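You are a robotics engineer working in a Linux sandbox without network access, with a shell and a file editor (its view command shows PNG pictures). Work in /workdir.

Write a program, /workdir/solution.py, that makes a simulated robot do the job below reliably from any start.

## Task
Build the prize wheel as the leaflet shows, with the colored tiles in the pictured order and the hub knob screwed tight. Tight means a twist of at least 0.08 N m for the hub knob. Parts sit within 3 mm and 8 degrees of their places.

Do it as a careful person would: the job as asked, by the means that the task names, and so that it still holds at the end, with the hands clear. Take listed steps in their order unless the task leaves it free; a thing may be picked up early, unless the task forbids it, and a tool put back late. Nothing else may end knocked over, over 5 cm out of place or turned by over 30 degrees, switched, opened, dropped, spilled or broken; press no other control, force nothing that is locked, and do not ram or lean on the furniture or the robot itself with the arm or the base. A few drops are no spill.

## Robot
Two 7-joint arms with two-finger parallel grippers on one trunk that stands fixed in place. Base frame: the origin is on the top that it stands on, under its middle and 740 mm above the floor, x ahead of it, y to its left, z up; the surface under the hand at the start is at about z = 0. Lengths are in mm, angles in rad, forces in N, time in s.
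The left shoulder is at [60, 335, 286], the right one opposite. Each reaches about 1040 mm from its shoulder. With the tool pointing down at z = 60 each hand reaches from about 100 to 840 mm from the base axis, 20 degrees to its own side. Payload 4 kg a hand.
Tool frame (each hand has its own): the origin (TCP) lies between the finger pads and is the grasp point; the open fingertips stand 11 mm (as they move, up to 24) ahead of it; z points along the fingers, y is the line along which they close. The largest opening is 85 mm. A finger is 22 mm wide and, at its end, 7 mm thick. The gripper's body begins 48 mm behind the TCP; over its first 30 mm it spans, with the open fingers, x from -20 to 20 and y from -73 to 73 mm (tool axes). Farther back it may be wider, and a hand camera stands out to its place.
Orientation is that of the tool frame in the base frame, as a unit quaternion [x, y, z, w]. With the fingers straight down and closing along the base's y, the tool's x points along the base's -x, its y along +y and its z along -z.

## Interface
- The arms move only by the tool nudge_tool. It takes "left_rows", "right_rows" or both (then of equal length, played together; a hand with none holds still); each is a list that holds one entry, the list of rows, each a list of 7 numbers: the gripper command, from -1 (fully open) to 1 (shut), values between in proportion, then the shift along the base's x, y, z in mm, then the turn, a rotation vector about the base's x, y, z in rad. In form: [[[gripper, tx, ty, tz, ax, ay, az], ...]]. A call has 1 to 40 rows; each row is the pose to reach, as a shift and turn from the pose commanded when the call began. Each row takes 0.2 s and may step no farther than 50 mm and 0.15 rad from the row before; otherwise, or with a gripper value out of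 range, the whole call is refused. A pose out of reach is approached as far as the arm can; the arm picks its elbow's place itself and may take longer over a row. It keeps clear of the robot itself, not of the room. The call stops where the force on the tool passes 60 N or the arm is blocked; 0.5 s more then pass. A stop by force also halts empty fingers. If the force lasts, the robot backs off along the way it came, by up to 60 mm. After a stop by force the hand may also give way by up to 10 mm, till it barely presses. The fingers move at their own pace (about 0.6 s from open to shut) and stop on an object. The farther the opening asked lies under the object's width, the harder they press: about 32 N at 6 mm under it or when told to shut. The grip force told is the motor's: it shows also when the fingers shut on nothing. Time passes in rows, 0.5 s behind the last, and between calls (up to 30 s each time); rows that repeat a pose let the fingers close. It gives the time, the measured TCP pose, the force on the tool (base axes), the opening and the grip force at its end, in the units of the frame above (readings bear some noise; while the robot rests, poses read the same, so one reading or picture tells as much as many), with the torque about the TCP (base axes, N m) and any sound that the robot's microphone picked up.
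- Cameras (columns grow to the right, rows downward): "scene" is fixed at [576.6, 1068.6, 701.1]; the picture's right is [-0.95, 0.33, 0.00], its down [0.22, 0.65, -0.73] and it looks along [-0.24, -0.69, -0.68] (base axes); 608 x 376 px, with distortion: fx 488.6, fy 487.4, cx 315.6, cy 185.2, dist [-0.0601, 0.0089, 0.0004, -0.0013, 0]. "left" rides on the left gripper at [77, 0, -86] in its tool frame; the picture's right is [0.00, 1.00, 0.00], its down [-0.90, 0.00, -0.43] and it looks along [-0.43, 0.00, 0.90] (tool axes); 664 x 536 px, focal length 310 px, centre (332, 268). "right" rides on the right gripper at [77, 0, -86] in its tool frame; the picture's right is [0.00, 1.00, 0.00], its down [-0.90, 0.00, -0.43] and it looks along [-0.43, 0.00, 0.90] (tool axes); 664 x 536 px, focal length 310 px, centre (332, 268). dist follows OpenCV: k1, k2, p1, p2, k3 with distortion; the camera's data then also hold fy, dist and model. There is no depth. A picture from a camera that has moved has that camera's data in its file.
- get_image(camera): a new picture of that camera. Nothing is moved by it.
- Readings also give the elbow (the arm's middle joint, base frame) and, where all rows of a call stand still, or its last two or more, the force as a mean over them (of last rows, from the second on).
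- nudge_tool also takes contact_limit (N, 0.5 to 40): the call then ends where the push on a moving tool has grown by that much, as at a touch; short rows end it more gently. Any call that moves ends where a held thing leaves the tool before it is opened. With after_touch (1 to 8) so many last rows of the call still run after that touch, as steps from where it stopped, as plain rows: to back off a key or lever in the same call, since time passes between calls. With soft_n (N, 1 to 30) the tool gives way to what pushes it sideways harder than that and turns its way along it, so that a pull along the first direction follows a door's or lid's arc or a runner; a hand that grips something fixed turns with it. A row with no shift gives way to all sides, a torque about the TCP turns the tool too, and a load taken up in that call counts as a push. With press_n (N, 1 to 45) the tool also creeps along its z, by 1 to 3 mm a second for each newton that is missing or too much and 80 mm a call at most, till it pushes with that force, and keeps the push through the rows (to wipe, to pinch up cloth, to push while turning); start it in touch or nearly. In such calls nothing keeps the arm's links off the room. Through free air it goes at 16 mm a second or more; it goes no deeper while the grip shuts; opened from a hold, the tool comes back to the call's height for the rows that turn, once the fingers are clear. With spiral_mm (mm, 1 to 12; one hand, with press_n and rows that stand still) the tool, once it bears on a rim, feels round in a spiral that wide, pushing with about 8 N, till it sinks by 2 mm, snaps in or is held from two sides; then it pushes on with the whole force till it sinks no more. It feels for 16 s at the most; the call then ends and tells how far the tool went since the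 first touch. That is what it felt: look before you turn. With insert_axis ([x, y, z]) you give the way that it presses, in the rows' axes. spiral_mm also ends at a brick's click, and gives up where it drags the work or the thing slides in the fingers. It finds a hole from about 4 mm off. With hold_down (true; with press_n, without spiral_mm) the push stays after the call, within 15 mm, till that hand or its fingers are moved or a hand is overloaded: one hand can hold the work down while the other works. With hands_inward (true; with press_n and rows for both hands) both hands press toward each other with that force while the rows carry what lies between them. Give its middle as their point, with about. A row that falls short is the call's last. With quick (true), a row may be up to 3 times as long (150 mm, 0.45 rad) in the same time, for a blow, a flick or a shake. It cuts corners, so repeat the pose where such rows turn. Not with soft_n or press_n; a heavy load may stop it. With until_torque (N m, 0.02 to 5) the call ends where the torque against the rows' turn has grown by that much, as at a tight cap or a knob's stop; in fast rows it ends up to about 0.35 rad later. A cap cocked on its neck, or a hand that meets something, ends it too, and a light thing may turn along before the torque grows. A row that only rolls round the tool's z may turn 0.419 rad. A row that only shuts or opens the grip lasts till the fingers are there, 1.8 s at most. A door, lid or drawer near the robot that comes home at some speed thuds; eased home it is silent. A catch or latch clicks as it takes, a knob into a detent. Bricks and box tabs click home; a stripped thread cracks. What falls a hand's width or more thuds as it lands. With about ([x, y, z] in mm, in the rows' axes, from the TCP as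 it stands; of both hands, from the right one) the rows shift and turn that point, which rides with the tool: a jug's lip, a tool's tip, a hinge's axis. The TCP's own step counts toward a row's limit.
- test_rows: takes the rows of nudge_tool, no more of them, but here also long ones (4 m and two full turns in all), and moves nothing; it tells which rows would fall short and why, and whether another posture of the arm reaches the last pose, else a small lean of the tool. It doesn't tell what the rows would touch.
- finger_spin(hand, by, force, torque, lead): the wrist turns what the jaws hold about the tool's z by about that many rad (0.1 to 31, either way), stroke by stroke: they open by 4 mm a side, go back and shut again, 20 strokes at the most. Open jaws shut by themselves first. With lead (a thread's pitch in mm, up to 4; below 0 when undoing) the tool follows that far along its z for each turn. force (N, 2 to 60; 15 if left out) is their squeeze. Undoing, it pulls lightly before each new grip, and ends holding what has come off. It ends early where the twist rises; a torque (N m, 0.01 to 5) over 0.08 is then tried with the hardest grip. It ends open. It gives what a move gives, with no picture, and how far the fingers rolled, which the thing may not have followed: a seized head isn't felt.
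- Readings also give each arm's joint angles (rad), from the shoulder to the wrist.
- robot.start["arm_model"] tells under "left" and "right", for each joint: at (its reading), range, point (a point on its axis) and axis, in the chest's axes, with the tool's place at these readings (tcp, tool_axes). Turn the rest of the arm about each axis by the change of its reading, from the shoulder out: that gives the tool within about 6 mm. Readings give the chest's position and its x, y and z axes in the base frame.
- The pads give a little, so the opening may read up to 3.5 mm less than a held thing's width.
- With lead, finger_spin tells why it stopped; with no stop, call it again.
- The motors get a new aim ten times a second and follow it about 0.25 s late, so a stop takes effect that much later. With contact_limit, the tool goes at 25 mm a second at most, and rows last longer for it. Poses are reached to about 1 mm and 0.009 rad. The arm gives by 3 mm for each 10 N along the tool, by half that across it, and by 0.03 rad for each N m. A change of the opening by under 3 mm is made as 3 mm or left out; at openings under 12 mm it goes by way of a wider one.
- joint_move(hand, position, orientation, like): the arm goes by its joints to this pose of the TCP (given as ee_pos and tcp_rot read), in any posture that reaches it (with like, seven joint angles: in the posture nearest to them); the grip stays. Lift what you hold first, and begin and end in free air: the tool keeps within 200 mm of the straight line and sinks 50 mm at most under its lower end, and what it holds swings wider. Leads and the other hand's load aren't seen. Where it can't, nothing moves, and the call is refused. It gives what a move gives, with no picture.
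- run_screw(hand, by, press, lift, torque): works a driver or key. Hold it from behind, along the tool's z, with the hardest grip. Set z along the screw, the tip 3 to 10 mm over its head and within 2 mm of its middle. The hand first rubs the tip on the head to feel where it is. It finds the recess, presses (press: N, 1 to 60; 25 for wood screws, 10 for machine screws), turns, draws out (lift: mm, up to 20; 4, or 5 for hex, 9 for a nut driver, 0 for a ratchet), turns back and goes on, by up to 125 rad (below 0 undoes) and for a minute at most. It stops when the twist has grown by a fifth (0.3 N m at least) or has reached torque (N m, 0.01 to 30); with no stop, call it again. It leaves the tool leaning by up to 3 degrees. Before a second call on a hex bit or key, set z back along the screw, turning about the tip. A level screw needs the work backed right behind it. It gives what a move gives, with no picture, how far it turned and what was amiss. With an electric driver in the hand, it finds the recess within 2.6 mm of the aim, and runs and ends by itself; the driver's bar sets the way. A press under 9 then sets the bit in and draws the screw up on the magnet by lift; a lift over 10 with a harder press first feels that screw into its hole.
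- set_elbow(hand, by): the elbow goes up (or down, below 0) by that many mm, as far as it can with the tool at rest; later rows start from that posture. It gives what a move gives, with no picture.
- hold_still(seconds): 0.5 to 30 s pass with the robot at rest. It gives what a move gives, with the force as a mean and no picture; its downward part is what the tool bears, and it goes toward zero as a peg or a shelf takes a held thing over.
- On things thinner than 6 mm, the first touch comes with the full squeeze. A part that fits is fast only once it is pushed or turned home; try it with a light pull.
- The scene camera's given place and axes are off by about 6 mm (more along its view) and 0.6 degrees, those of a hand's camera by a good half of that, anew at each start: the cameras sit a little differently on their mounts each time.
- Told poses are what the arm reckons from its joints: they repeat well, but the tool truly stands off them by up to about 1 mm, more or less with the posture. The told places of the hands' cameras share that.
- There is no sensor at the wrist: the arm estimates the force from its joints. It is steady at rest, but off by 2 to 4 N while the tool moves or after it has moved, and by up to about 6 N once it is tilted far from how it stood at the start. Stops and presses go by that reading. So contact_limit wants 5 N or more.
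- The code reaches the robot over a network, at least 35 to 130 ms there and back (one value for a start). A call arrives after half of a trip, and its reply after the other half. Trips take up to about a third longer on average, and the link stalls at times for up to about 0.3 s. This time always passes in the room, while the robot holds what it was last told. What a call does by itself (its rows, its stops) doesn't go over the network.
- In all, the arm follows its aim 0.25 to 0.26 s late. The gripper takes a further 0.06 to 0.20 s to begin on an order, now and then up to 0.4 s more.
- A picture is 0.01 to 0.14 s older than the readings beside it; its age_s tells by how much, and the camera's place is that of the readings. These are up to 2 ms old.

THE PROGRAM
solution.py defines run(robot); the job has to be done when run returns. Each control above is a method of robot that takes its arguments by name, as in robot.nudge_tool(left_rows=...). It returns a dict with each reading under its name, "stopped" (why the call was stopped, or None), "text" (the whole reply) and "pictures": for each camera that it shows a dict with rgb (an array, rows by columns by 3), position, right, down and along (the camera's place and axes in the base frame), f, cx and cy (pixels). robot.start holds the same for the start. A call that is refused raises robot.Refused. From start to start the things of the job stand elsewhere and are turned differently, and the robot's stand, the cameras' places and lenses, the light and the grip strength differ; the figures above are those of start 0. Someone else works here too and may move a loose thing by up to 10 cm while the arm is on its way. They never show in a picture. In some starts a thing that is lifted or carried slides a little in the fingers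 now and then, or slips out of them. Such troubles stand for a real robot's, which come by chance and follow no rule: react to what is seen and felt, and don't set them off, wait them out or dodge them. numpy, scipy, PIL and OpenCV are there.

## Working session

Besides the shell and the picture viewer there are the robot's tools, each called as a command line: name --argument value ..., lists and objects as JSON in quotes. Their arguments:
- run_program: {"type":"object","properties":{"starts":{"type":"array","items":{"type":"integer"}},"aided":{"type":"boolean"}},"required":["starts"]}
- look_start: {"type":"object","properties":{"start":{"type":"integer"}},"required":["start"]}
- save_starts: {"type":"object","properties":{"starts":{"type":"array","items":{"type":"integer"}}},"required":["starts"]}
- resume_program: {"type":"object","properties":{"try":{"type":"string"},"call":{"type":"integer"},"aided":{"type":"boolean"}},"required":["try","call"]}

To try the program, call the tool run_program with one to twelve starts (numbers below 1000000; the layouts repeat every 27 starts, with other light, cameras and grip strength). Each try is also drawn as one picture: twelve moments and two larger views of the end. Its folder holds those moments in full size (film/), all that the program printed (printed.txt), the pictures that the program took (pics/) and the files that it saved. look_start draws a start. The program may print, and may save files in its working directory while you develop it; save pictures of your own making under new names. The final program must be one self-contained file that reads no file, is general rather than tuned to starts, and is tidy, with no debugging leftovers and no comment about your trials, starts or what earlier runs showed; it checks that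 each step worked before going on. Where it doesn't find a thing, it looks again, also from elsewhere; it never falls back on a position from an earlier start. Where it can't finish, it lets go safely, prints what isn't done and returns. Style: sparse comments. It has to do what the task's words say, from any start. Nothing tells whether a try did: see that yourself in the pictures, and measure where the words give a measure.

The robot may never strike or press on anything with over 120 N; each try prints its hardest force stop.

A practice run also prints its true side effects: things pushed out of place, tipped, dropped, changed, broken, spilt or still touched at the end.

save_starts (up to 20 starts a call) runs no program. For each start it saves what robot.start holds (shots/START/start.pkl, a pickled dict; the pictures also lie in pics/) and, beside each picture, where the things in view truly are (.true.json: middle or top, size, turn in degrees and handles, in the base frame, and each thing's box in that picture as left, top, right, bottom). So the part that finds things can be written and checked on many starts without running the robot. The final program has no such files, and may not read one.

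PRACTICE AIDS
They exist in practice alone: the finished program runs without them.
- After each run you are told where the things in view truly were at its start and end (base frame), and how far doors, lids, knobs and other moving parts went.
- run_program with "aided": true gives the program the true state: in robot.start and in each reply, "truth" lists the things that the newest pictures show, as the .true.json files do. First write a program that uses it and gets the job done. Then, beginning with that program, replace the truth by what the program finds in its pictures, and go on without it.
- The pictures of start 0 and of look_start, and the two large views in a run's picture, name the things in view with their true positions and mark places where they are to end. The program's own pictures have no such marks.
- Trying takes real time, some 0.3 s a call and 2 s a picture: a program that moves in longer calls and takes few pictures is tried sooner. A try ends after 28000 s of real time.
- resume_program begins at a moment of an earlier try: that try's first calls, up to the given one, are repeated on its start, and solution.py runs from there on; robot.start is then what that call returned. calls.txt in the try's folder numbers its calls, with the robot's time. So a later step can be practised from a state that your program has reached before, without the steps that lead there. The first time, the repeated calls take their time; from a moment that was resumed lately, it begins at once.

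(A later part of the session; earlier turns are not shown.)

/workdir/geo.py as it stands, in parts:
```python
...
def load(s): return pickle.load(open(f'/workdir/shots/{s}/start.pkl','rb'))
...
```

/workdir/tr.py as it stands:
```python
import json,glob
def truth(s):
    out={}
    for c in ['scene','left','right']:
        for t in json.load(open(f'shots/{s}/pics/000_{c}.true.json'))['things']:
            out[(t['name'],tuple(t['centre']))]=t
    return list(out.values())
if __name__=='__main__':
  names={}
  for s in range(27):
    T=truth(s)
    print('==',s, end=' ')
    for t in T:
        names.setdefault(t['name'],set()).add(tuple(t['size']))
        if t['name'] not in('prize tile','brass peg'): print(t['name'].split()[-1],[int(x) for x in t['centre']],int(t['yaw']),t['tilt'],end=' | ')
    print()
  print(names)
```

```bash
cd /workdir; cat dev/f_find.py; cat dev/dbg.py dev/off.py dev/tr.py
```

```text
# ---------------------------------------------------------------- finding things

class Blob:
    """A patch of a part's colours in a view, on a coarse grid."""
    SIZE = np.array([96, 96])

    def __init__(self, view, outline):
        (u, v), radius = cv2.minEnclosingCircle(outline)
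        self.view, self.uv, self.radius = view, np.array([u, v]), radius
        self.scale = 48 / (2 * radius + 6)
        self.corner = self.uv - 48 / self.scale
        mask = cv2.drawContours(np.zeros_like(view.unhidden), [outline], 0, 1, -1)
        warp = np.c_[np.eye(2), -self.corner] * self.scale
        self.mask, self.unhidden, table = (cv2.warpAffine(m, warp, (96, 96))
                                           for m in (mask, view.unhidden, view.coloured(["table"])))
        around = cv2.dilate(self.mask, np.ones((13, 13))) & self.unhidden & (1 - self.mask)
        self.on_table = (around & table).sum() > 0.4 * around.sum()

    def sized_like(self, shape, point):
        cam = self.view.cam
        return 0.4 < self.radius * ((point - cam.p) @ cam.axis) / self.view.f / shape.extent < 1.7

    def compare(self, shape, pose):
        """How well the shape's silhouette covers the patch, and the ray on which its origin would do so best."""
        whole = self.view.silhouette(shape, pose, self.corner, self.scale, self.SIZE)
        seen = whole & self.unhidden
        a, b = cv2.moments(self.mask, True), cv2.moments(seen, True)
        uv = self.view.project(pose.p)
        if not a["m00"] or not b["m00"]:
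            return 0.0, self.view.rays(uv)
        shift = np.array([a[m] / a["m00"] - b[m] / b["m00"] for m in ("m10", "m01")]) / self.scale
        overlap = np.count_nonzero(seen & self.mask) / np.count_nonzero(seen | self.mask)
        return overlap * min(1, 1.6 * b["m00"] / whole.sum()), self.view.rays(uv + shift)


def blobs(view, colours):
    mask = cv2.morphologyEx(view.coloured(colours), cv2.MORPH_CLOSE, np.ones((3, 3)))
    outlines, links = cv2.findContours(cv2.morphologyEx(mask, cv2.MORPH_OPEN, np.ones((3, 3))),
                                       cv2.RETR_CCOMP, cv2.CHAIN_APPROX_SIMPLE)
    return [o for i, o in enumerate(outlines) if links[0, i, 3] < 0 and cv2.contourArea(o) > 14]


def meet(views, rays, z):
    """The point nearest to the rays; a single ray is cut at the height z."""
    across = [np.eye(3) - np.outer(d, d) for d in rays]
    level = 1e-4 * np.outer(EZ, EZ)
    return np.linalg.solve(sum(across) + level, sum(m @ v.cam.p for m, v in zip(across, views)) + level @ EZ * z)


def cover(group, shape, pose, rounds):
    for _ in range(rounds):
        rays = [blob.compare(shape, pose)[1] for blob in group]
        pose = Pose(meet([blob.view for blob in group], rays, pose.p[2]), pose.R)
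    pose.overlap = float(np.mean([blob.compare(shape, pose)[0] for blob in group]))
    return pose


def blob_groups(views, part):
    """Patches of a fitting size, one from each view, with the point at which their rays meet."""
    for colours in part.colours:
        found = [[(v, o, v.rays(cv2.minEnclosingCircle(o)[0])) for o in blobs(v, colours)] for v in views]
        for group in product(*found):
            _, outlines, rays = zip(*group)
            point = meet(views, rays, part.level + part.shape.middle[2])
            miss = max(norm(np.cross(point - v.cam.p, d)) for v, d in zip(views, rays))
            ahead = all((point - v.cam.p) @ d > 40 for v, d in zip(views, rays))
            if ahead and miss < 2 + 0.25 * part.shape.extent and -12 < point[2] < 115 and norm(point) < 1150:
                group = [Blob(v, o) for v, o in zip(views, outlines)]
                if all(blob.sized_like(part.shape, point) for blob in group):
                    yield group, point


def sightings(views, part, others=()):
    """Poses at which the part may be, the likeliest first. One view alone takes it to lie at its usual height."""
    shape, found = part.shape, []
    sigma = [5, 5, 0.5, 0, 0, 0.2] if len(views) == 1 else [4, 4, 4, 0.2, 0.2, 0.2]
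    for group, point in blob_groups(views, part):
        tried = [cover(group, shape, Pose(point - R @ shape.middle, R), 2) for R in part.rests]
        tried = [cover(group, shape, pose, 2) for pose in sorted(tried, key=lambda p: -p.overlap)[:6]]
        fits = []
        for pose in tried:
            if pose.overlap > 0.35:
                fits.append(cover(group, shape, fit(views, shape, pose, sigma, COARSE[1:], others), 0))
        if fits:
            found.append(max(fits, key=merit))
            found[-1].on_table = group[0].on_table
    return sorted((pose for pose in found if pose.overlap > 0.4), key=merit, reverse=True)


def merit(pose):
    return pose.overlap + pose.support

# ---- development aids
import pickle as _pk
np.set_printoptions(precision=2, suppress=True, linewidth=170)
_N, _K, _T = [0], {}, {'time': 0, 'truth': {}}
def P(p):
    if p is None: return 'None'
    return f'{p.p} yaw {np.degrees(p.yaw):.1f} tilt {np.degrees(p.tilt):.1f}' + (f' sup {p.support:.2f}/{p.count}' if hasattr(p, 'support') else '') + (f' iou {p.overlap:.2f}' if hasattr(p, 'overlap') else '')
def note(*a):
    print(f'[{_T["time"]:.0f} v{_N[0]}]', *(x.name if isinstance(x, (Part, Arm)) else P(x) if isinstance(x, Pose) else f'{x:.2f}' if isinstance(x, float) else x for x in a))
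_look = Arm.look
def _look2(self):
    v = _look(self)
    _N[0] += 1
    _K[self.name] = _K.get(self.name, 0) + 1
    c = self.camera
    _pk.dump(dict(k=_K[self.name], f=v.f, tool=(v.tool.p, v.tool.R), gap=v.gap, mount=(c.mount.p, c.mount.R), name=self.name, table=(c.table, c.table_share),
                  held=self.load and (self.load.name, self.held.p, self.held.R), truth=self.reading.get('truth'),
                  things=[(t.name, t.pose.p, t.pose.R) for t in _T['job'].things if t.pose]), open(f'v{_N[0]:03d}.pkl', 'wb'))
    return v
Arm.look = _look2
_call = Arm.call
def _call2(self, control, **o):
    r = _call(self, control, **o)
    _T['time'] = self.reading['time']
    extra = [l for l in r.split('\n') if not l.startswith(('time', 'left_', 'right_', 'chest', 'left joints', 'right joints'))]
    o = {k: v for k, v in o.items() if not k.endswith('rows') and k != 'insert_axis'}
    if extra and not (o.get('contact_limit') and len(extra) == 1 and 'as much as was asked' in extra[0]):
        note('   ', self, control, o, 'F', self.read('ft_force'), 'gap', self.gap, extra)
    q = self.joints
    if abs(q[2]) > 0.8: note('    swivel', self, q)
    return r
Arm.call = _call2
_init = Job.__init__
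def _init2(self, robot):
    _T['job'] = self
    _init(self, robot)
Job.__init__ = _init2
_rec = Job.recognise
def _rec2(self, part, views):
    r = _rec(self, part, views)
    note('recognise', part, r, part.pose)
    return r
Job.recognise = _rec2
_tinit = Trouble.__init__
def _tinit2(self, *a):
    _tinit(self, *a); note('TROUBLE', *a)
Trouble.__init__ = _tinit2cat: dev/off.py: No such file or directory
cat: dev/tr.py: No such file or directory
```

```bash
cd /workdir; cat dev/g_job.py
```

```text
# ---------------------------------------------------------------- the parts

@dataclass(eq=False)
class Part:
    name: str
    shape: Shape
    colours: list  # sets of colours to look for
    rests: list  # orientations in which it may lie
    level: float = 0.0  # height of its origin when it stands on the table
    turns: int = 1  # how many turns about its axis look alike; 0 for a round part
    flips: bool = False  # whether it is the same either way up
    width: float = 0.0  # between the pads
    grips: tuple = ()
    base: "Part" = None
    seat: Pose = None  # in the frame of the base
    entry: float = 0.0  # how far above the seat it may first meet the base
    push: float = 12.0
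    pose: Pose = None
    done: bool = False

    def alike(self, pose):
        return [pose * flat(0, 0, 0, a) for a in np.arange(self.turns or 24) * 2 * PI / (self.turns or 24)]

    def seats(self):
        return self.alike(self.base.pose * self.seat)


def spun(count, period=2 * PI, tip=np.zeros(3)):
    return [rotm(EZ * period * k / count) @ rotm(tip) for k in range(count)]


def tumbled(most):
    """Orientations of a round part, its axis up to that many degrees off the vertical."""
    return [R for tilt in np.radians(np.arange(0, most + 1, 22.5))
            for R in spun(max(1, round(16 * np.sin(tilt))), tip=EY * tilt)]


def grips(width, pinch, depths, spins, most_lean):
    """Tool poses in a part's frame, each with its cost; the pinch point lies at a depth behind the fingertips."""
    found = []
    for spin, lean, depth in product(spins, range(-most_lean, most_lean + 1, 5), depths):
        tool = hand_down(pinch, np.radians(spin), np.radians(lean))
        found.append((abs(lean) / 12 + (depths[0] - depth) / 2, tool.shifted((depth - tip_reach(width)) * tool.axis)))
    return dict(width=width, grips=found)


def kit():
    wood, around = ("wood", "brown", "orange", "yellow"), range(0, 360, 15)
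    foot = Part("foot", FOOT, [("black",)], spun(24), done=True)
    wheel = Part("wheel", WHEEL, [wood + TILE_ORDER], spun(6, PI / 3), turns=6, base=foot,
                 seat=flat(0, 0, FOOT_TOP + 7), entry=AXLE_TOP - FOOT_TOP - 7, **grips(34, (0, 0, 22), [9], around, 0))
    bearing = Part("bearing", BEARING, [("white", "black")], tumbled(90), 3.5, 0, True, base=foot,
                   seat=flat(0, 0, FOOT_TOP + 3.5), entry=AXLE_TOP - FOOT_TOP,
                   **grips(22, (0, 0, 0), [2.6, 1.4], around, 90))
    tiles = [Part(f"{colour} tile", TILE, [(colour,)], spun(24), 6.5, 1, True, base=wheel, entry=5,
                  seat=flat(*polar(TILE_CIRCLE, a, POCKET_FLOOR + 6.5), a), **grips(49, (0, 0, 3), [3.3], [90, 270], 0))
             for colour, a in zip(TILE_ORDER, np.radians(range(30, 360, 60)))]
    peg_grips = grips(9.6, (0, 0, 14), [7, 3], around, 90)
    pegs = [Part("peg", PEG, [("yellow",), wood], tumbled(180), 19, 0, base=wheel, entry=12, push=20,
                 seat=flat(*at, POCKET_FLOOR + 19), **peg_grips) for at in polygon(SOCKET_CIRCLE, 6)]
    washer = Part("washer", WASHER, [("white",)], tumbled(90), 2, 0, True, base=wheel, entry=AXLE_TOP - SHOULDER,
                  seat=flat(0, 0, SHOULDER - wheel.seat.p[2] + 2), push=6,
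                  **grips(26, (0, 0, 0), [3.5, 1.2], around, 90))
    knob = Part("knob", KNOB, [("teal",)], tumbled(180), 13, 0, base=wheel, entry=AXLE_TOP - SHOULDER - 4,
                seat=washer.seat.raised(15), push=6, **grips(29.6, (0, 0, 7), [7, 3], around, 180))
    post = Part("post", POST, [("brown",), wood], spun(6, PI / 2) + spun(12, PI, EY * PI / 2), 40, 4, True, base=foot,
                seat=flat(POST_HOLE, 0, ARM_TOP + 28), entry=12, push=20,
                **grips(14, (0, 0, 17), [9, 4], range(0, 360, 90), 90))
    pointer = Part("pointer", POINTER, [("red",), ("red", "pink")], spun(24), 6, 1, True, base=post,
                   seat=flat(0, 0, 34), entry=12, push=15, **grips(24, (0, 0, 0), [4, 2, 0], [0, 180], 45))
    return foot, bearing, wheel, tiles, pegs, washer, knob, post, pointer


# ---------------------------------------------------------------- the job

class Job:
    def __init__(self, robot):
        self.robot = robot
        self.arm, self.helper = Arm(robot, "left"), Arm(robot, "right")
        (self.foot, self.bearing, self.wheel, self.tiles, self.pegs,
         self.washer, self.knob, self.post, self.pointer) = kit()
        wood = self.wheel.colours[0]
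        self.rack = Part("rack", LONG_RACK, [wood + ("teal", "white", "black")], spun(24))
        self.stand = Part("stand", SHORT_RACK, [wood + ("red",)], spun(12, PI), turns=2)
        self.steps = [self.bearing, self.wheel, *self.tiles, *self.pegs, self.washer, self.knob, self.post, self.pointer]
        self.things = [self.foot, self.rack, self.stand, *self.steps]
        self.scene_camera = Camera(Pose())
        self.overviews = [self.scene(robot.start), *(a.view(robot.start["pictures"][a.name]) for a in self.arms)]
        self.ground = []

    @property
    def arms(self):
        return self.arm, self.helper

    def scene(self, reply=None):
        picture = (reply or self.robot.get_image(camera="scene"))["pictures"]["scene"]
        return View(picture, self.scene_camera, told_camera(picture))

    # ------------------------------------------------------------ where things are

    def others(self, part, near, reach=150):
        return [(t.shape, t.pose) for t in self.things
                if t is not part and t.pose and norm(t.pose.p - near) < reach + t.shape.radius]

    def put(self, part, pose):
        """Notes a new pose, for the part and for what sits on it."""
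        for t in self.steps:
            if t.done and t.base is part and t is not self.wheel:
                self.put(t, pose * part.pose.inv() * t.pose)
        part.pose = pose

    def usual(self, part, pose):
        """Of the poses that look alike, the one with its top up that is nearest to the last known."""
        if part.flips and pose.axis[2] < 0:
            pose = pose * Pose(R=rotm(EX * PI))
        if pose.tilt < 0.12:
            pose = pose.levelled()
        return min(part.alike(pose), key=lambda p: angle(p, part.pose or pose))

    def inside(self, point):
        """How far a point lies within the area over which the kit was laid out."""
        if len(self.ground) < 3:
            return -1000.0
        return cv2.pointPolygonTest(cv2.convexHull(np.float32(self.ground)), tuple(map(float, point[:2])), True)

    def spotted(self, views, part):
        found = [pose for view in views for pose in sightings([view], part)
                 if pose.on_table or self.inside(pose.p) > -60]
        return sorted(found, key=merit, reverse=True)

    def scan(self, near):
        """Wide views from above the places known to be free, the nearest first."""
        yield self.scene()
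        spots = self.ground or [arm.aim.p[:2] for arm in self.arms]
        for turn in (0, 2.2, -2.2):
            visited = []
            for spot in sorted(spots, key=lambda s: norm(s - near[:2])):
                if all(norm(spot - other) > 170 for other in visited):
                    arm = next((a for a in self.arms if 200 < norm(spot - a.kin.shoulder[:2]) < 690), None)
                    tool = arm and hand_down([*spot, OVERHEAD + 25], heading(spot - arm.kin.shoulder[:2]) + PI + turn)
                    if arm and arm.kin.solve(tool) is not None:
                        visited.append(spot)
                        self.use(arm).travel(tool, OVERHEAD)
                        yield arm.look()

    def sight(self, part):
        """Finds roughly where a thing stands."""
        views, scan = self.overviews, self.scan(self.foot.pose.p if self.foot.pose else np.zeros(3))
        while True:
            found = [pose for pose in self.spotted(views, part) if pose.overlap > 0.7 and pose.support > 0.33]
            if found:
                part.pose = found[0]
                self.ground.append(part.pose.p[:2])
                return
            views = [next(scan, None)]
            if not views[0]:
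                raise Trouble(f"the {part.name} is not to be seen")
            self.overviews += views

    def vantages(self, arm, point, height):
        """Two tool poses side by side from which the hand sees the point."""
        outward = unit((point - arm.kin.shoulder) * [1, 1, 0])
        now = heading(-arm.aim.R[:, 0])
        for shift, turn in product((0, 50, -50, 100, 140), sorted(np.radians(range(-180, 180, 30)), key=abs)):
            middle = hand_down([*(point + shift * outward)[:2], height], now + turn)
            ahead = (point - middle.p) @ -middle.R[:, 0]
            pair = [middle.shifted(side * 55 * middle.R[:, 1]) for side in (-1, 1)]
            if -95 < ahead < 20 and all(arm.kin.solve(p) is not None for p in pair):
                return sorted(pair, key=lambda p: norm(p.p - arm.aim.p))
        return None

    def stereo(self, point, height=135):
        for arm in self.arms:
            pair = self.vantages(arm, point, height)
            if pair:
                self.use(arm)
                if not arm.load:
                    arm.opening = 85
                return [arm.travel(tool) or arm.look() for tool in pair]
        return []

    def recognise(self, part, views):
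        """Looks for a part in a pair of close views and notes its pose."""
        if not views:
            return False
        others = self.others(part, views[0].tool.p, 300)
        if part.shape.extent > 60:
            found = [cover([], part.shape, pose, 0) for pose in ()]
            found = [fit(views, part.shape, pose, [5, 5, 2, 0.05, 0.05, 0.2], COARSE, others)
                     for pose in self.spotted(views, part)[:3] if pose.overlap > 0.55]
            found.sort(key=lambda p: -p.support)
        else:
            found = sightings(views, part)
        taken = [t.pose.p for t in self.steps if t is not part and t.shape is part.shape and t.pose]
        for pose in found:
            if pose.support > 0.4 and all(norm(pose.p - p) > 8 for p in taken):
                self.put(part, self.usual(part, pose))
                return True
        return False

    def search(self, part, near):
        if self.recognise(part, self.stereo(near)):
            return
        tried = []
        for view in self.scan(near):
            for pose in self.spotted([view], part)[:3]:
                if all(norm(pose.p - p) > 50 for p in tried):
                    tried.append(pose.p)
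                    if self.recognise(part, self.stereo(pose.p)):
                        return
        raise Trouble(f"the {part.name} is not to be seen")

    def confirm(self, part, views, arm=None):
        """Measures a part that should be about where it was; tells whether it is."""
        others = self.others(part, part.pose.p)
        if arm and arm.load:
            others.append((arm.load.shape, views[-1].tool * arm.held))
        tip = 0.15 if part.pose.tilt > 0.05 else 0.005
        sigma = [5, 5, 0.8, tip, tip, 0.15 * bool(part.turns)]
        pose = max((fit(views, part.shape, part.pose, sigma, spans, others, part.pose.R) for spans in (FINE, COARSE)),
                   key=lambda p: p.support)
        last = fit(views[-1:], part.shape, pose, [0.3] * 3 + [0] * 3, (1.5,), others)
        note("confirm", part, pose, last.support)
        if min(pose.support, last.support) < 0.4:
            return False
        self.put(part, self.usual(part, pose))
        return True

    # ------------------------------------------------------------ planning

    def cost(self, arm, part, tool):
        """How awkward it is to have the hand there, and its joint angles; None where it can't be."""
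        lean = PI - tool.tilt
        if lean > 1.15 or lean > 0.55 and self.inside(tool.p - 300 * tool.axis) < -60:
            return None
        q = arm.kin.solve(tool)
        if q is None or arm.kin.solve(arm.above(tool, CRUISE)) is None:
            return None
        others = self.others(part, tool.p, 150 + 200 * lean) + [(ARM_BASE, Pose(a.kin.shoulder)) for a in self.arms]
        room = clearance(hand_shape(part.width + OPEN_BY), tool.raised(4), others, 4)
        if room < 0.3 or clearance(hand_shape(part.width), tool, others, 4) < 0.15:
            return None
        return 1.5 * (4 - room) + 3 * lean ** 2 + 5 * max(abs(q[6]) - 2.6, 0), q

    def plan(self, arm, part, goals, most_lean):
        """The best grip that can both take the part and bring it to one of the goals."""
        best, known = (np.inf, None), {}
        for own, grip in sorted(part.grips, key=lambda g: g[0]):
            if own > best[0] or PI - grip.tilt > most_lean + 0.01:
                continue
            here = self.cost(arm, part, part.pose * grip)
            if here is None or own + here[0] > best[0]:
                continue
            for goal in goals:
                key = tuple(np.round(np.r_[(goal * grip).p, (goal * grip).R.ravel() * 50] + 0.137))
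                if key not in known:
                    known[key] = self.cost(arm, part, goal * grip)
                if known[key]:
                    turning = abs(here[1][6] - arm.joints[6]) + abs(here[1][6] - known[key][1][6])
                    best = min(best, (own + here[0] + known[key][0] + 0.3 * turning, grip), key=lambda b: b[0])
        return best[1]

    def best_goal(self, arm, part, goals):
        costs = [(self.cost(arm, part, goal * arm.held.inv()), goal) for goal in goals]
        costs = [(c[0] + 0.5 * abs(c[1][6] - arm.joints[6]), goal) for c, goal in costs if c]
        if not costs:
            raise Trouble(f"there is no way to set the {part.name} down")
        return min(costs, key=lambda c: c[0])[1]

    def free_spots(self, part):
        """Bare places on the table that the working arm reaches with ease, the roomiest first."""
        low, high = np.min(self.ground, 0), np.max(self.ground, 0)
        spots = []
        for x, y in product(np.arange(low[0], high[0], 20), np.arange(low[1], high[1], 20)):
            p = np.array([x, y, 3.0])
            if self.inside(p) > 0 and 270 < norm((p - self.arm.kin.shoulder)[:2]) < 620:
                room = min([s.distance(at.inv()([p * [1, 1, 0] + EZ * at.p[2]])) for s, at in self.others(part, p)] + [150])
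                if room > part.shape.extent + 12:
                    spots.append((norm(p - part.pose.p) - 5 * min(room, part.shape.extent + 55), p))
        return [p for _, p in sorted(spots, key=lambda s: s[0])]

    # ------------------------------------------------------------ handling

    def use(self, arm):
        """Gets the other arm out of the way."""
        other = self.helper if arm is self.arm else self.arm
        if other in self.busy:
            self.park(other)
        self.busy.add(arm)
        return arm

    def park(self, arm):
        side = np.sign(arm.kin.shoulder[1])
        spot = self.home if arm is self.arm else np.array([260, 250 * side, OVERHEAD + 30])
        goal = hand_down(spot, heading(spot - arm.kin.shoulder) + PI)
        arm.travel(goal, CRUISE if arm is self.arm else OVERHEAD)
        self.busy.discard(arm)

    def pick(self, arm, part, grip):
        self.use(arm).opening = part.width + OPEN_BY
        views = []
        for approach in (lambda tool: arm.above(tool, CRUISE), lambda tool: tool.raised(32)):
            (arm.move if views else arm.travel)(approach(part.pose * grip))
            views.append(arm.look())
            if not self.confirm(part, views):
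                raise Trouble(f"the {part.name} is not where it was")
        tool = part.pose * grip
        arm.move(tool, 5, contact_limit=7)
        if arm.pose.p[2] > tool.p[2] + 2.5:
            raise Trouble(f"something is in the way of the {part.name}")
        arm.grip(0)
        if not arm.holds(part):
            raise Trouble(f"the fingers missed the {part.name}")
        arm.load, arm.held = part, grip.inv().raised(0)
        self.last, part.pose = part.pose.p, None
        arm.move(tool.raised(30), 10)

    def feel_hold(self, arm, view):
        """Measures how the load sits between the pads."""
        part = arm.load
        pose = fit([view], part.shape, view.tool * arm.held, [1.5, 0.2, 1.5, 0.005, 0.1, 0.02 * bool(part.turns)],
                   COARSE[1:], axes=view.tool.R)
        held = view.tool.inv() * pose
        note("held", part, pose, held.p - arm.held.p, np.degrees(rotv(held.R @ arm.held.R.T)))
        if pose.support > 0.3:
            arm.held = held if angle(held, arm.held) > 0.06 or part is self.wheel else Pose(held.p, arm.held.R)

    def release(self, arm):
        part = arm.load
        pose = arm.pose * arm.held
        arm.load = None
        part.pose = pose
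        arm.grip(part.width + 7)
        arm.move(arm.aim.raised(25), 10)

    def set_down(self, arm, part, goals):
        tool = self.best_goal(arm, part, goals) * arm.held.inv()
        arm.travel(tool.raised(12))
        arm.move(tool.raised(-1), 3, contact_limit=6)
        self.release(arm)

    def bring_home(self, arm, part):
        seat = self.best_goal(arm, part, self.goals(part))
        arm.travel((seat * arm.held.inv()).raised(part.entry + 14))
        view = arm.look()
        self.feel_hold(arm, view)
        if part is not self.wheel and not self.confirm(part.base, [view], arm):
            raise Trouble(f"the {part.base.name} is not where it was")
        seat = min(self.goals(part), key=lambda s: angle(s, seat))
        tool = seat * arm.held.inv()
        arm.move(tool.raised(part.entry + 4))
        arm.move(tool.raised(-2), 3, contact_limit=6)
        note("touch", part, arm.pose.p - tool.p)
        if part is self.knob:
            return self.screw(arm, tool)
        for _ in range(3):
            if arm.pose.p[2] < tool.p[2] + 1.5:
                break
            arm.press(part.push, spiral_mm=3)
            note("spiral", part, arm.pose.p - tool.p)
        arm.press(part.push)
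        note("press", part, arm.pose.p - tool.p)
        self.release(arm)

    def screw(self, arm, tool):
        arm.press(5)
        for _ in range(6):
            text = arm.call("finger_spin", hand=arm.name, by=15.0, force=15, torque=0.12, lead=1.0)
            note("spin", self.knob, arm.pose.p - tool.p, text.split("\n")[-1])
            arm.look()
            if "twist" in text and "rose" in text:
                break
        arm.opening = 45
        self.release(arm)

    def goals(self, part):
        seats = part.seats()
        if part is self.wheel or part is self.pointer:
            yaw = self.foot.pose.yaw
            seats = [min(part.base.alike(part.base.pose), key=lambda p: abs(wrap(p.yaw - yaw))) * part.seat]
        return seats

    def assemble(self, part):
        arm = self.arm
        if part in (self.wheel, self.post):
            part.pose = min(part.alike(part.pose), key=lambda p: angle(p, self.foot.pose))
        for _ in range(4):
            grip = self.plan(arm, part, self.goals(part)[:1 if part is self.post else None],
                             0 if part is self.knob else 0.7)
            if grip:
                break
            self.shift(part)
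        self.pick(arm, part, grip)
        self.bring_home(arm, part)
        part.done = True
        arm.move(arm.above(arm.aim, CRUISE + 10))
        view = arm.look()
        self.confirm(part.base, [view])
        seat = min(self.goals(part), key=lambda s: angle(s, part.pose))
        self.confirm(part, [view])
        note("seated", part, part.pose.p - seat.p)

    def shift(self, part):
        """Sets a part down at a free spot, nearer to upright or within reach of the working arm."""
        spots = self.free_spots(part)
        for tilt in (0, PI / 2)[:1 + (part.pose.tilt > 1.9)]:
            for arm in self.arms:
                near = [p for p in spots if norm((p - arm.kin.shoulder)[:2]) < 690]
                for spot in near[:30:10]:
                    goals = [Pose(spot, R) * flat(0, 0, 0, a) for R in spun(12, tip=EY * tilt)
                             for a in ((0, PI) if tilt else (0,))]
                    goals = [g.raised(-g(part.shape.cloud)[:, 2].min()) for g in goals]
                    grip = self.plan(arm, part, goals, PI)
                    if grip:
                        self.pick(arm, part, grip)
                        self.set_down(arm, part, goals)
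                        return self.search(part, part.pose.p)
        raise Trouble(f"the {part.name} can't be taken up")

    # ------------------------------------------------------------ the steps

    def survey(self):
        self.busy = set()
        for part in (self.foot, self.wheel):
            self.sight(part)
        self.arm, self.helper = sorted(self.arms, key=lambda a: norm(a.kin.shoulder - self.foot.pose.p))
        self.home = self.wheel.pose.p * [1, 1, 0] + EZ * 200
        for arm in self.arms:
            calibrate(arm.camera, [arm.view(self.robot.start["pictures"][arm.name])], spans=(14, 10, *COARSE))
        self.park(self.helper)
        arm, views = self.use(self.arm), []
        outward = heading(self.home - arm.kin.shoulder)
        for turn in sorted((-2, 0, 2), key=lambda t: t * np.sign(arm.joints[6])):
            arm.travel(hand_down(self.wheel.pose.p * [1, 1, 0] + EZ * 135, outward + PI + turn),
                       CRUISE if views else OVERHEAD)
            views.append(arm.look())
        if not self.recognise(self.wheel, views[:1]):
            raise Trouble("no wheel")
        self.wheel.pose, support = calibrate(arm.camera, views, WHEEL, self.wheel.pose, COARSE + (1.5,))
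        note("calibrated", self.wheel, support, arm.camera.mount.p)
        self.overviews.append(self.scene())
        for part in (self.rack, self.stand, *self.tiles):
            self.sight(part)
        self.search(self.foot, self.foot.pose.p)
        self.search(self.rack, self.rack.pose.p)
        self.ground += [p[:2] for p in self.rack.pose([(x, 20, 0) for x in (-120, 120)])]
        for peg, slot in zip(self.pegs, PEG_SLOTS):
            peg.pose = self.rack.pose * flat(*slot, 8 + 19)
        views = self.stereo(self.rack.pose((*STUDS[1], 15)))
        for part in (self.knob, self.washer, self.bearing):
            self.recognise(part, views)
            note("found", part, part.pose)

    def run(self):
        self.survey()
        for part in self.steps:
            if part is self.post:
                views = self.stereo(self.stand.pose.p)
                for p in (self.stand, self.post, self.pointer):
                    self.recognise(p, views)
                    note("found", p, p.pose)
            if part in self.tiles:
                self.search(part, part.pose.p)
            self.assemble(part)
        self.park(self.arm)


OPEN_BY = 14


def run(robot):
    Job(robot).run()
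```

```bash
cd /workdir; cat mk.sh off.py tr.py grid.py; ls runs; ls shots; cat shots/0/*.true.json 2>/dev/null | head -c 3000; ls shots/0 shots/0/*
```

```text
#!/bin/bash
cd /workdir/dev; cat a_head.py b_shape.py c_parts.py d_view.py e_arm.py f_find.py g_job.py "$@" > ../solution.py; python3 -m py_compile ../solution.py
import sys,glob,pickle,types
sys.path.insert(0,'/workdir')
import os
for _f in ['a_head','b_shape','c_parts','d_view','e_arm','f_find','g_job']:
    if os.path.exists(f'/workdir/dev/{_f}.py'): exec(compile(open(f'/workdir/dev/{_f}.py').read(),_f,'exec'))
from grid import *
np.set_printoptions(precision=2, suppress=True, linewidth=170)
def P(p):
    if p is None: return 'None'
    return f'{p.p} yaw {np.degrees(p.yaw):.1f} tilt {np.degrees(p.tilt):.1f}' + (f' sup {p.support:.2f}/{p.count}' if hasattr(p, 'support') else '') + (f' iou {p.overlap:.2f}' if hasattr(p,'overlap') else '')
def RD(run): return sorted(glob.glob(f'/workdir/runs/{run}*'))[0]
def LV(run,n):
    d=pickle.load(open(f'{RD(run)}/v{n:03d}.pkl','rb'))
    cam=Camera(Pose(*d['mount']))
    if d.get('table') is not None: cam.table,cam.table_share=d['table']
    rgb=cv2.imdecode(d['png'],1)[:,:,::-1].copy() if 'png' in d else cv2.imread(sorted(glob.glob(f'{RD(run)}/pics/*_{d["name"]}.png'))[d['k']])[:,:,::-1].copy()
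    v=View(dict(rgb=rgb,f=d['f'],cx=332,cy=268),cam,Pose(*d['tool']),d['gap']); v.d=d; v.n=n
    return v
def SV(s):
    st=pickle.load(open(f'/workdir/shots/{s}/start.pkl','rb')); out=[]
    for c in ('scene','left','right'):
        p=st['pictures'][c]
        v=View(p,Camera(Pose()),told_camera(p)) if c=='scene' else View(p,Camera(TOLD_MOUNT),told_camera(p)*TOLD_MOUNT.inv(),st[c+'_finger_gap'])
        v.n=f'{s}{c}'; out.append(v)
    return out
PAL=np.array([(150,190,150),(110,160,205),(30,50,100),(20,20,20),(255,255,255),(200,130,255),(0,0,220),(0,120,255),(0,240,240),(0,150,0),(180,180,0),(230,60,0),(160,0,130)],np.uint8)
def lab(v,s=0.5):
    im=PAL[v.labels]; im[v.unhidden==0]//=3
    im=cv2.resize(im,None,fx=s,fy=s,interpolation=cv2.INTER_NEAREST); cv2.putText(im,str(getattr(v,'n','')),(3,14),0,0.5,(255,0,255),1); return im
def over(v,items=(),box=None,s=1.0,gain=1.25,others=()):
    box=box or (0,0,664,536); box=[int(max(b,0)) for b in box]
    im=v.rgb[box[1]:box[3],box[0]:box[2],::-1]
    im=cv2.resize(im,None,fx=s,fy=s,interpolation=cv2.INTER_CUBIC if s>=1 else cv2.INTER_AREA); im=(255*(im/255.)**(1/gain)).astype(np.uint8)
    for sh,po in items:
        X=po(sh.edges(po.inv()(v.cam.p))[0]); X=X[v.sees(X,others)]
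        for q in (v.project(X)-box[:2]+.5)*s-.5: cv2.circle(im,(int(q[0]*16),int(q[1]*16)),10,(255,0,255),-1,cv2.LINE_AA,4)
    cv2.putText(im,str(getattr(v,'n','')),(3,14),0,0.5,(255,255,0),1)
    return im
def around(v,p,r):
    u=v.project(np.array(p,float)); return (u[0]-r,u[1]-r,u[0]+r,u[1]+r)
import json,glob
def truth(s):
    out={}
    for c in ['scene','left','right']:
        for t in json.load(open(f'shots/{s}/pics/000_{c}.true.json'))['things']:
            out[(t['name'],tuple(t['centre']))]=t
    return list(out.values())
if __name__=='__main__':
  names={}
  for s in range(27):
    T=truth(s)
    print('==',s, end=' ')
    for t in T:
        names.setdefault(t['name'],set()).add(tuple(t['size']))
        if t['name'] not in('prize tile','brass peg'): print(t['name'].split()[-1],[int(x) for x in t['centre']],int(t['yaw']),t['tilt'],end=' | ')
    print()
  print(names)
import cv2,numpy as np,sys
def grid(files,out,cols=3,crop=None,scale=1,gain=1.0):
    ims=[]
    for f in files:
        im=cv2.imread(f) if isinstance(f,str) else f
        if crop: im=im[crop[1]:crop[3],crop[0]:crop[2]]
        if gain!=1: im=(255*(im/255.)**(1/gain)).astype(np.uint8)
        if scale!=1: im=cv2.resize(im,None,fx=scale,fy=scale,interpolation=cv2.INTER_CUBIC if scale>1 else cv2.INTER_AREA)
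        im=im.copy()
        if isinstance(f,str): cv2.putText(im,f.split('/')[-1][:-4],(3,16),0,0.55,(255,255,0),1)
        ims.append(im)
    h=max(i.shape[0] for i in ims); w=max(i.shape[1] for i in ims)
    ims=[np.pad(i,((0,h-i.shape[0]),(0,w-i.shape[1]),(0,0))) for i in ims]
    while len(ims)%cols: ims.append(np.zeros_like(ims[0]))
    cv2.imwrite(out,np.vstack([np.hstack(ims[i:i+cols]) for i in range(0,len(ims),cols)]))
def zoom(f,box,s,gain=1.3):
    im=(cv2.imread(f) if isinstance(f,str) else f)[box[1]:box[3],box[0]:box[2]]
    im=cv2.resize(im,None,fx=s,fy=s,interpolation=cv2.INTER_CUBIC)
    im=(255*(im/255.)**(1/gain)).astype(np.uint8)
    for x in range((box[0]//20+1)*20,box[2],20):
        X=int((x-box[0]+.5)*s); cv2.line(im,(X,0),(X,8),(0,0,255)); cv2.putText(im,str(x),(X-12,20),0,0.4,(0,0,255))
    for y in range((box[1]//20+1)*20,box[3],20):
        Y=int((y-box[1]+.5)*s); cv2.line(im,(0,Y),(8,Y),(0,0,255)); cv2.putText(im,str(y),(9,Y+4),0,0.4,(0,0,255))
    return im
002_start1
004_start0
005_start0
006_start2
007_start0
007_start7
008_start0
009_start0
011_start0
012_start0
013_start0
014_start0
015_start0
0
1
10
11
12
13
14
15
16
17
18
19
2
20
21
22
23
24
25
26
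27
3
31
35
38
4
45
5
58
6
7
8
9
shots/0/start.pkl

shots/0:
pics
start.pkl

shots/0/pics:
000_left.json
000_left.png
000_left.true.json
000_right.json
000_right.png
000_right.true.json
000_scene.json
000_scene.png
000_scene.true.json
```

View /workdir/start0/pics/000_scene.png

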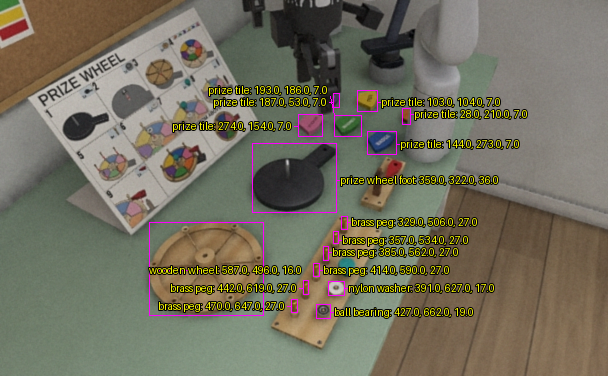

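View /workdir/start0/pics/000_left.png

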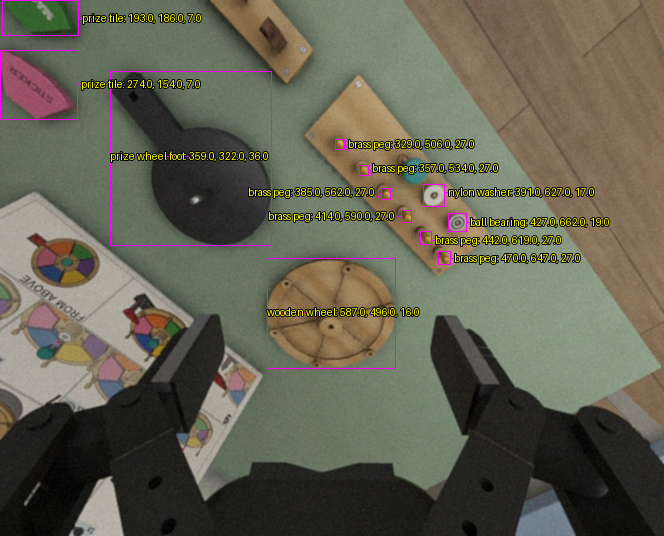

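```bash
cd /workdir; python3 tr.py | cut -c1-420; python3 - <<'E'
import json
d=json.load(open('/workdir/shots/0/pics/000_scene.true.json'))
print({k:v for k,v in d.items() if k!='things'})
for t in d['things']: print(t)
E
```

```text
== 0 foot [359, 322, 36] -147 0 | bearing [427, 662, 19] -135 0 | wheel [587, 496, 16] -135 0 | washer [391, 627, 17] -135 0 | 
== 1 foot [382, -292, 36] 135 0 | bearing [739, -373, 12] 141 0 | wheel [595, -481, 16] 139 0 | washer [698, -320, 17] 135 0 | 
== 2 foot [342, 338, 36] -145 0 | bearing [438, 677, 12] -139 0 | wheel [565, 470, 16] -133 0 | washer [391, 627, 17] -135 0 | 
== 3 foot [359, 331, 36] -131 0 | bearing [433, 674, 16] -133 26 | wheel [617, 460, 16] -125 0 | washer [391, 627, 17] -135 0 | 
== 4 foot [371, 322, 36] -118 0 | bearing [444, 683, 12] -132 0 | wheel [576, 515, 16] -143 0 | washer [400, 616, 20] 175 90 | 
== 5 foot [361, 340, 36] -143 0 | bearing [445, 681, 12] -135 0 | wheel [545, 495, 16] -136 0 | washer [391, 627, 17] -135 0 | 
== 6 foot [384, 316, 36] -118 0 | bearing [435, 675, 15] -142 23 | wheel [584, 500, 16] -135 0 | washer [391, 627, 17] -135 0 | post [231, 440, 44] -135 0 | 
== 7 foot [383, 327, 36] -127 0 | bearing [426, 663, 19] -135 0 | wheel [558, 507, 16] -138 0 | washer [391, 627, 17] -135 0 | 
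== 8 foot [373, 328, 36] -120 0 | bearing [436, 681, 12] -138 0 | wheel [592, 508, 16] -124 0 | washer [391, 627, 17] -135 0 | 
== 9 foot [394, -295, 36] 151 0 | bearing [733, -355, 19] 135 0 | wheel [564, -483, 16] 135 0 | washer [698, -320, 17] 135 0 | post [511, -160, 44] 135 0 | pointer [466, -124, 22] 135 0 | 
== 10 foot [383, -290, 36] 136 0 | bearing [740, -374, 12] 123 0 | wheel [537, -469, 16] 140 0 | washer [698, -320, 17] 135 0 | post [511, -160, 44] 135 0 | pointer [467, -101, 22] 137 0 | 
== 11 foot [370, 350, 36] -135 0 | bearing [437, 675, 15] -111 21 | wheel [588, 472, 16] -133 0 | washer [393, 628, 17] -139 0 | post [231, 440, 44] -135 0 | 
== 12 foot [363, 348, 36] -127 0 | bearing [427, 662, 19] -135 0 | wheel [584, 531, 16] -138 0 | washer [391, 627, 17] -135 0 | 
== 13 foot [367, 354, 36] -137 0 | bearing [445, 672, 12] -137 0 | wheel [578, 525, 16] -137 0 | washer [391, 627, 17] -135 0 | post [231, 440, 44] -135 0 | 
== 14 foot [390, 295, 36] -139 0 | bearing [440, 674, 12] -142 0 | wheel [575, 517, 16] -134 0 | washer [391, 627, 17] -135 0 | post [231, 440, 44] -135 0 | 
== 15 foot [374, 320, 36] -124 0 | bearing [427, 662, 19] -135 0 | wheel [545, 507, 16] -139 0 | washer [391, 627, 17] -135 0 | post [231, 440, 44] -135 0 | 
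== 16 foot [353, 338, 36] -127 0 | bearing [443, 667, 12] -146 0 | wheel [559, 520, 16] -141 0 | washer [391, 627, 17] -135 0 | post [231, 440, 44] -135 0 | 
== 17 foot [375, 345, 36] -131 0 | bearing [426, 661, 19] -134 0 | wheel [556, 505, 16] -129 0 | washer [393, 629, 17] -133 0 | 
== 18 foot [376, 334, 36] -135 0 | bearing [434, 675, 15] -138 24 | wheel [602, 504, 16] -132 0 | washer [391, 627, 17] -135 0 | 
== 19 foot [371, -314, 36] 138 0 | bearing [733, -355, 19] 135 0 | wheel [592, -505, 16] 129 0 | washer [698, -320, 17] 135 0 | 
== 20 foot [394, 304, 36] -134 0 | bearing [440, 670, 15] -147 22 | wheel [563, 496, 16] -136 0 | washer [391, 627, 17] -135 0 | 
== 21 foot [376, 314, 36] -136 0 | bearing [427, 662, 19] -135 0 | wheel [561, 481, 16] -137 0 | washer [393, 629, 17] -133 0 | 
== 22 foot [388, 298, 36] -147 0 | bearing [427, 662, 19] -135 0 | wheel [568, 524, 16] -132 0 | washer [391, 627, 17] -135 0 | post [231, 440, 44] -135 0 | 
== 23 foot [396, -302, 36] 138 0 | bearing [733, -356, 19] 135 0 | wheel [582, -497, 16] 140 0 | washer [698, -320, 17] 135 0 | post [511, -161, 44] 135 0 | pointer [457, -116, 22] 133 0 | 
== 24 foot [379, 321, 36] -135 0 | bearing [436, 672, 16] -145 25 | wheel [555, 518, 16] -126 0 | washer [391, 627, 17] -135 0 | post [231, 440, 44] -135 0 | 
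== 25 foot [388, 304, 36] -155 0 | bearing [426, 664, 19] -129 0 | wheel [576, 493, 16] -134 0 | washer [391, 627, 17] -135 0 | 
== 26 foot [390, 310, 36] -142 0 | bearing [445, 678, 12] -135 0 | wheel [573, 489, 16] -128 0 | washer [391, 627, 17] -135 0 | 
{'prize wheel foot': {(219.0, 150.0, 73.0)}, 'ball bearing': {(22.0, 22.0, 7.0)}, 'wooden wheel': {(200.0, 200.0, 32.0)}, 'prize tile': {(80.0, 49.0, 13.0)}, 'brass peg': {(10.0, 10.0, 38.0)}, 'nylon washer': {(26.0, 26.0, 4.0)}, 'pointer post': {(14.0, 14.0, 80.0)}, 'red pointer': {(58.0, 24.0, 12.0)}}
{'time_s': 0.0}
{'name': 'prize wheel foot', 'centre': [359.0, 322.0, 36.0], 'size': [219.0, 150.0, 73.0], 'yaw': -147.0, 'tilt': 0, 'foot_top_z': [0.0, 73.0], 'box': [252, 143, 336, 212]}
{'name': 'ball bearing', 'centre': [427.0, 662.0, 19.0], 'size': [22.0, 22.0, 7.0], 'yaw': -135.0, 'tilt': 0, 'foot_top_z': [15.0, 22.0], 'box': [316, 304, 330, 318]}
{'name': 'wooden wheel', 'centre': [587.0, 496.0, 16.0], 'size': [200.0, 200.0, 32.0], 'yaw': -135.0, 'tilt': 0, 'foot_top_z': [0.0, 32.0], 'handles': [[587.0, 496.0, 22.0]], 'box': [149, 222, 263, 315]}
{'name': 'prize tile', 'centre': [274.0, 154.0, 7.0], 'size': [80.0, 49.0, 13.0], 'yaw': -134.0, 'tilt': 0, 'foot_top_z': [0.0, 13.0], 'box': [298, 114, 322, 136]}
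{'name': 'brass peg', 'centre': [470.0, 647.0, 27.0], 'size': [10.0, 10.0, 38.0], 'yaw': -135.0, 'tilt': 0, 'foot_top_z': [8.0, 46.0], 'box': [291, 299, 297, 312]}
{'name': 'prize tile', 'centre': [144.0, 273.0, 7.0], 'size': [80.0, 49.0, 13.0], 'yaw': -152.0, 'tilt': 0, 'foot_top_z': [0.0, 13.0], 'box': [367, 131, 396, 154]}
{'name': 'brass peg', 'centre': [442.0, 619.0, 27.0], 'size': [10.0, 10.0, 38.0], 'yaw': -135.0, 'tilt': 0, 'foot_top_z': [8.0, 46.0], 'box': [303, 280, 308, 294]}
{'name': 'prize tile', 'centre': [103.0, 104.0, 7.0], 'size': [80.0, 49.0, 13.0], 'yaw': -122.0, 'tilt': 0, 'foot_top_z': [0.0, 13.0], 'box': [357, 90, 377, 111]}
{'name': 'brass peg', 'centre': [414.0, 590.0, 27.0], 'size': [10.0, 10.0, 38.0], 'yaw': -135.0, 'tilt': 0, 'foot_top_z': [8.0, 46.0], 'box': [313, 263, 319, 276]}
{'name': 'prize tile', 'centre': [187.0, 53.0, 7.0], 'size': [80.0, 49.0, 13.0], 'yaw': -113.0, 'tilt': 0, 'foot_top_z': [0.0, 13.0], 'box': [333, 93, 339, 107]}
{'name': 'brass peg', 'centre': [385.0, 562.0, 27.0], 'size': [10.0, 10.0, 38.0], 'yaw': -135.0, 'tilt': 0, 'foot_top_z': [8.0, 46.0], 'box': [323, 246, 328, 260]}
{'name': 'prize tile', 'centre': [193.0, 186.0, 7.0], 'size': [80.0, 49.0, 13.0], 'yaw': -147.0, 'tilt': 0, 'foot_top_z': [0.0, 13.0], 'box': [334, 115, 361, 136]}
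{'name': 'brass peg', 'centre': [357.0, 534.0, 27.0], 'size': [10.0, 10.0, 38.0], 'yaw': -135.0, 'tilt': 0, 'foot_top_z': [8.0, 46.0], 'box': [333, 231, 338, 243]}
{'name': 'prize tile', 'centre': [28.0, 210.0, 7.0], 'size': [80.0, 49.0, 13.0], 'yaw': -120.0, 'tilt': 0, 'foot_top_z': [0.0, 13.0], 'box': [402, 108, 410, 124]}
{'name': 'brass peg', 'centre': [329.0, 506.0, 27.0], 'size': [10.0, 10.0, 38.0], 'yaw': -135.0, 'tilt': 0, 'foot_top_z': [8.0, 46.0], 'box': [341, 216, 347, 229]}
{'name': 'nylon washer', 'centre': [391.0, 627.0, 17.0], 'size': [26.0, 26.0, 4.0], 'yaw': -135.0, 'tilt': 0, 'foot_top_z': [15.0, 19.0], 'box': [328, 281, 344, 295]}
```

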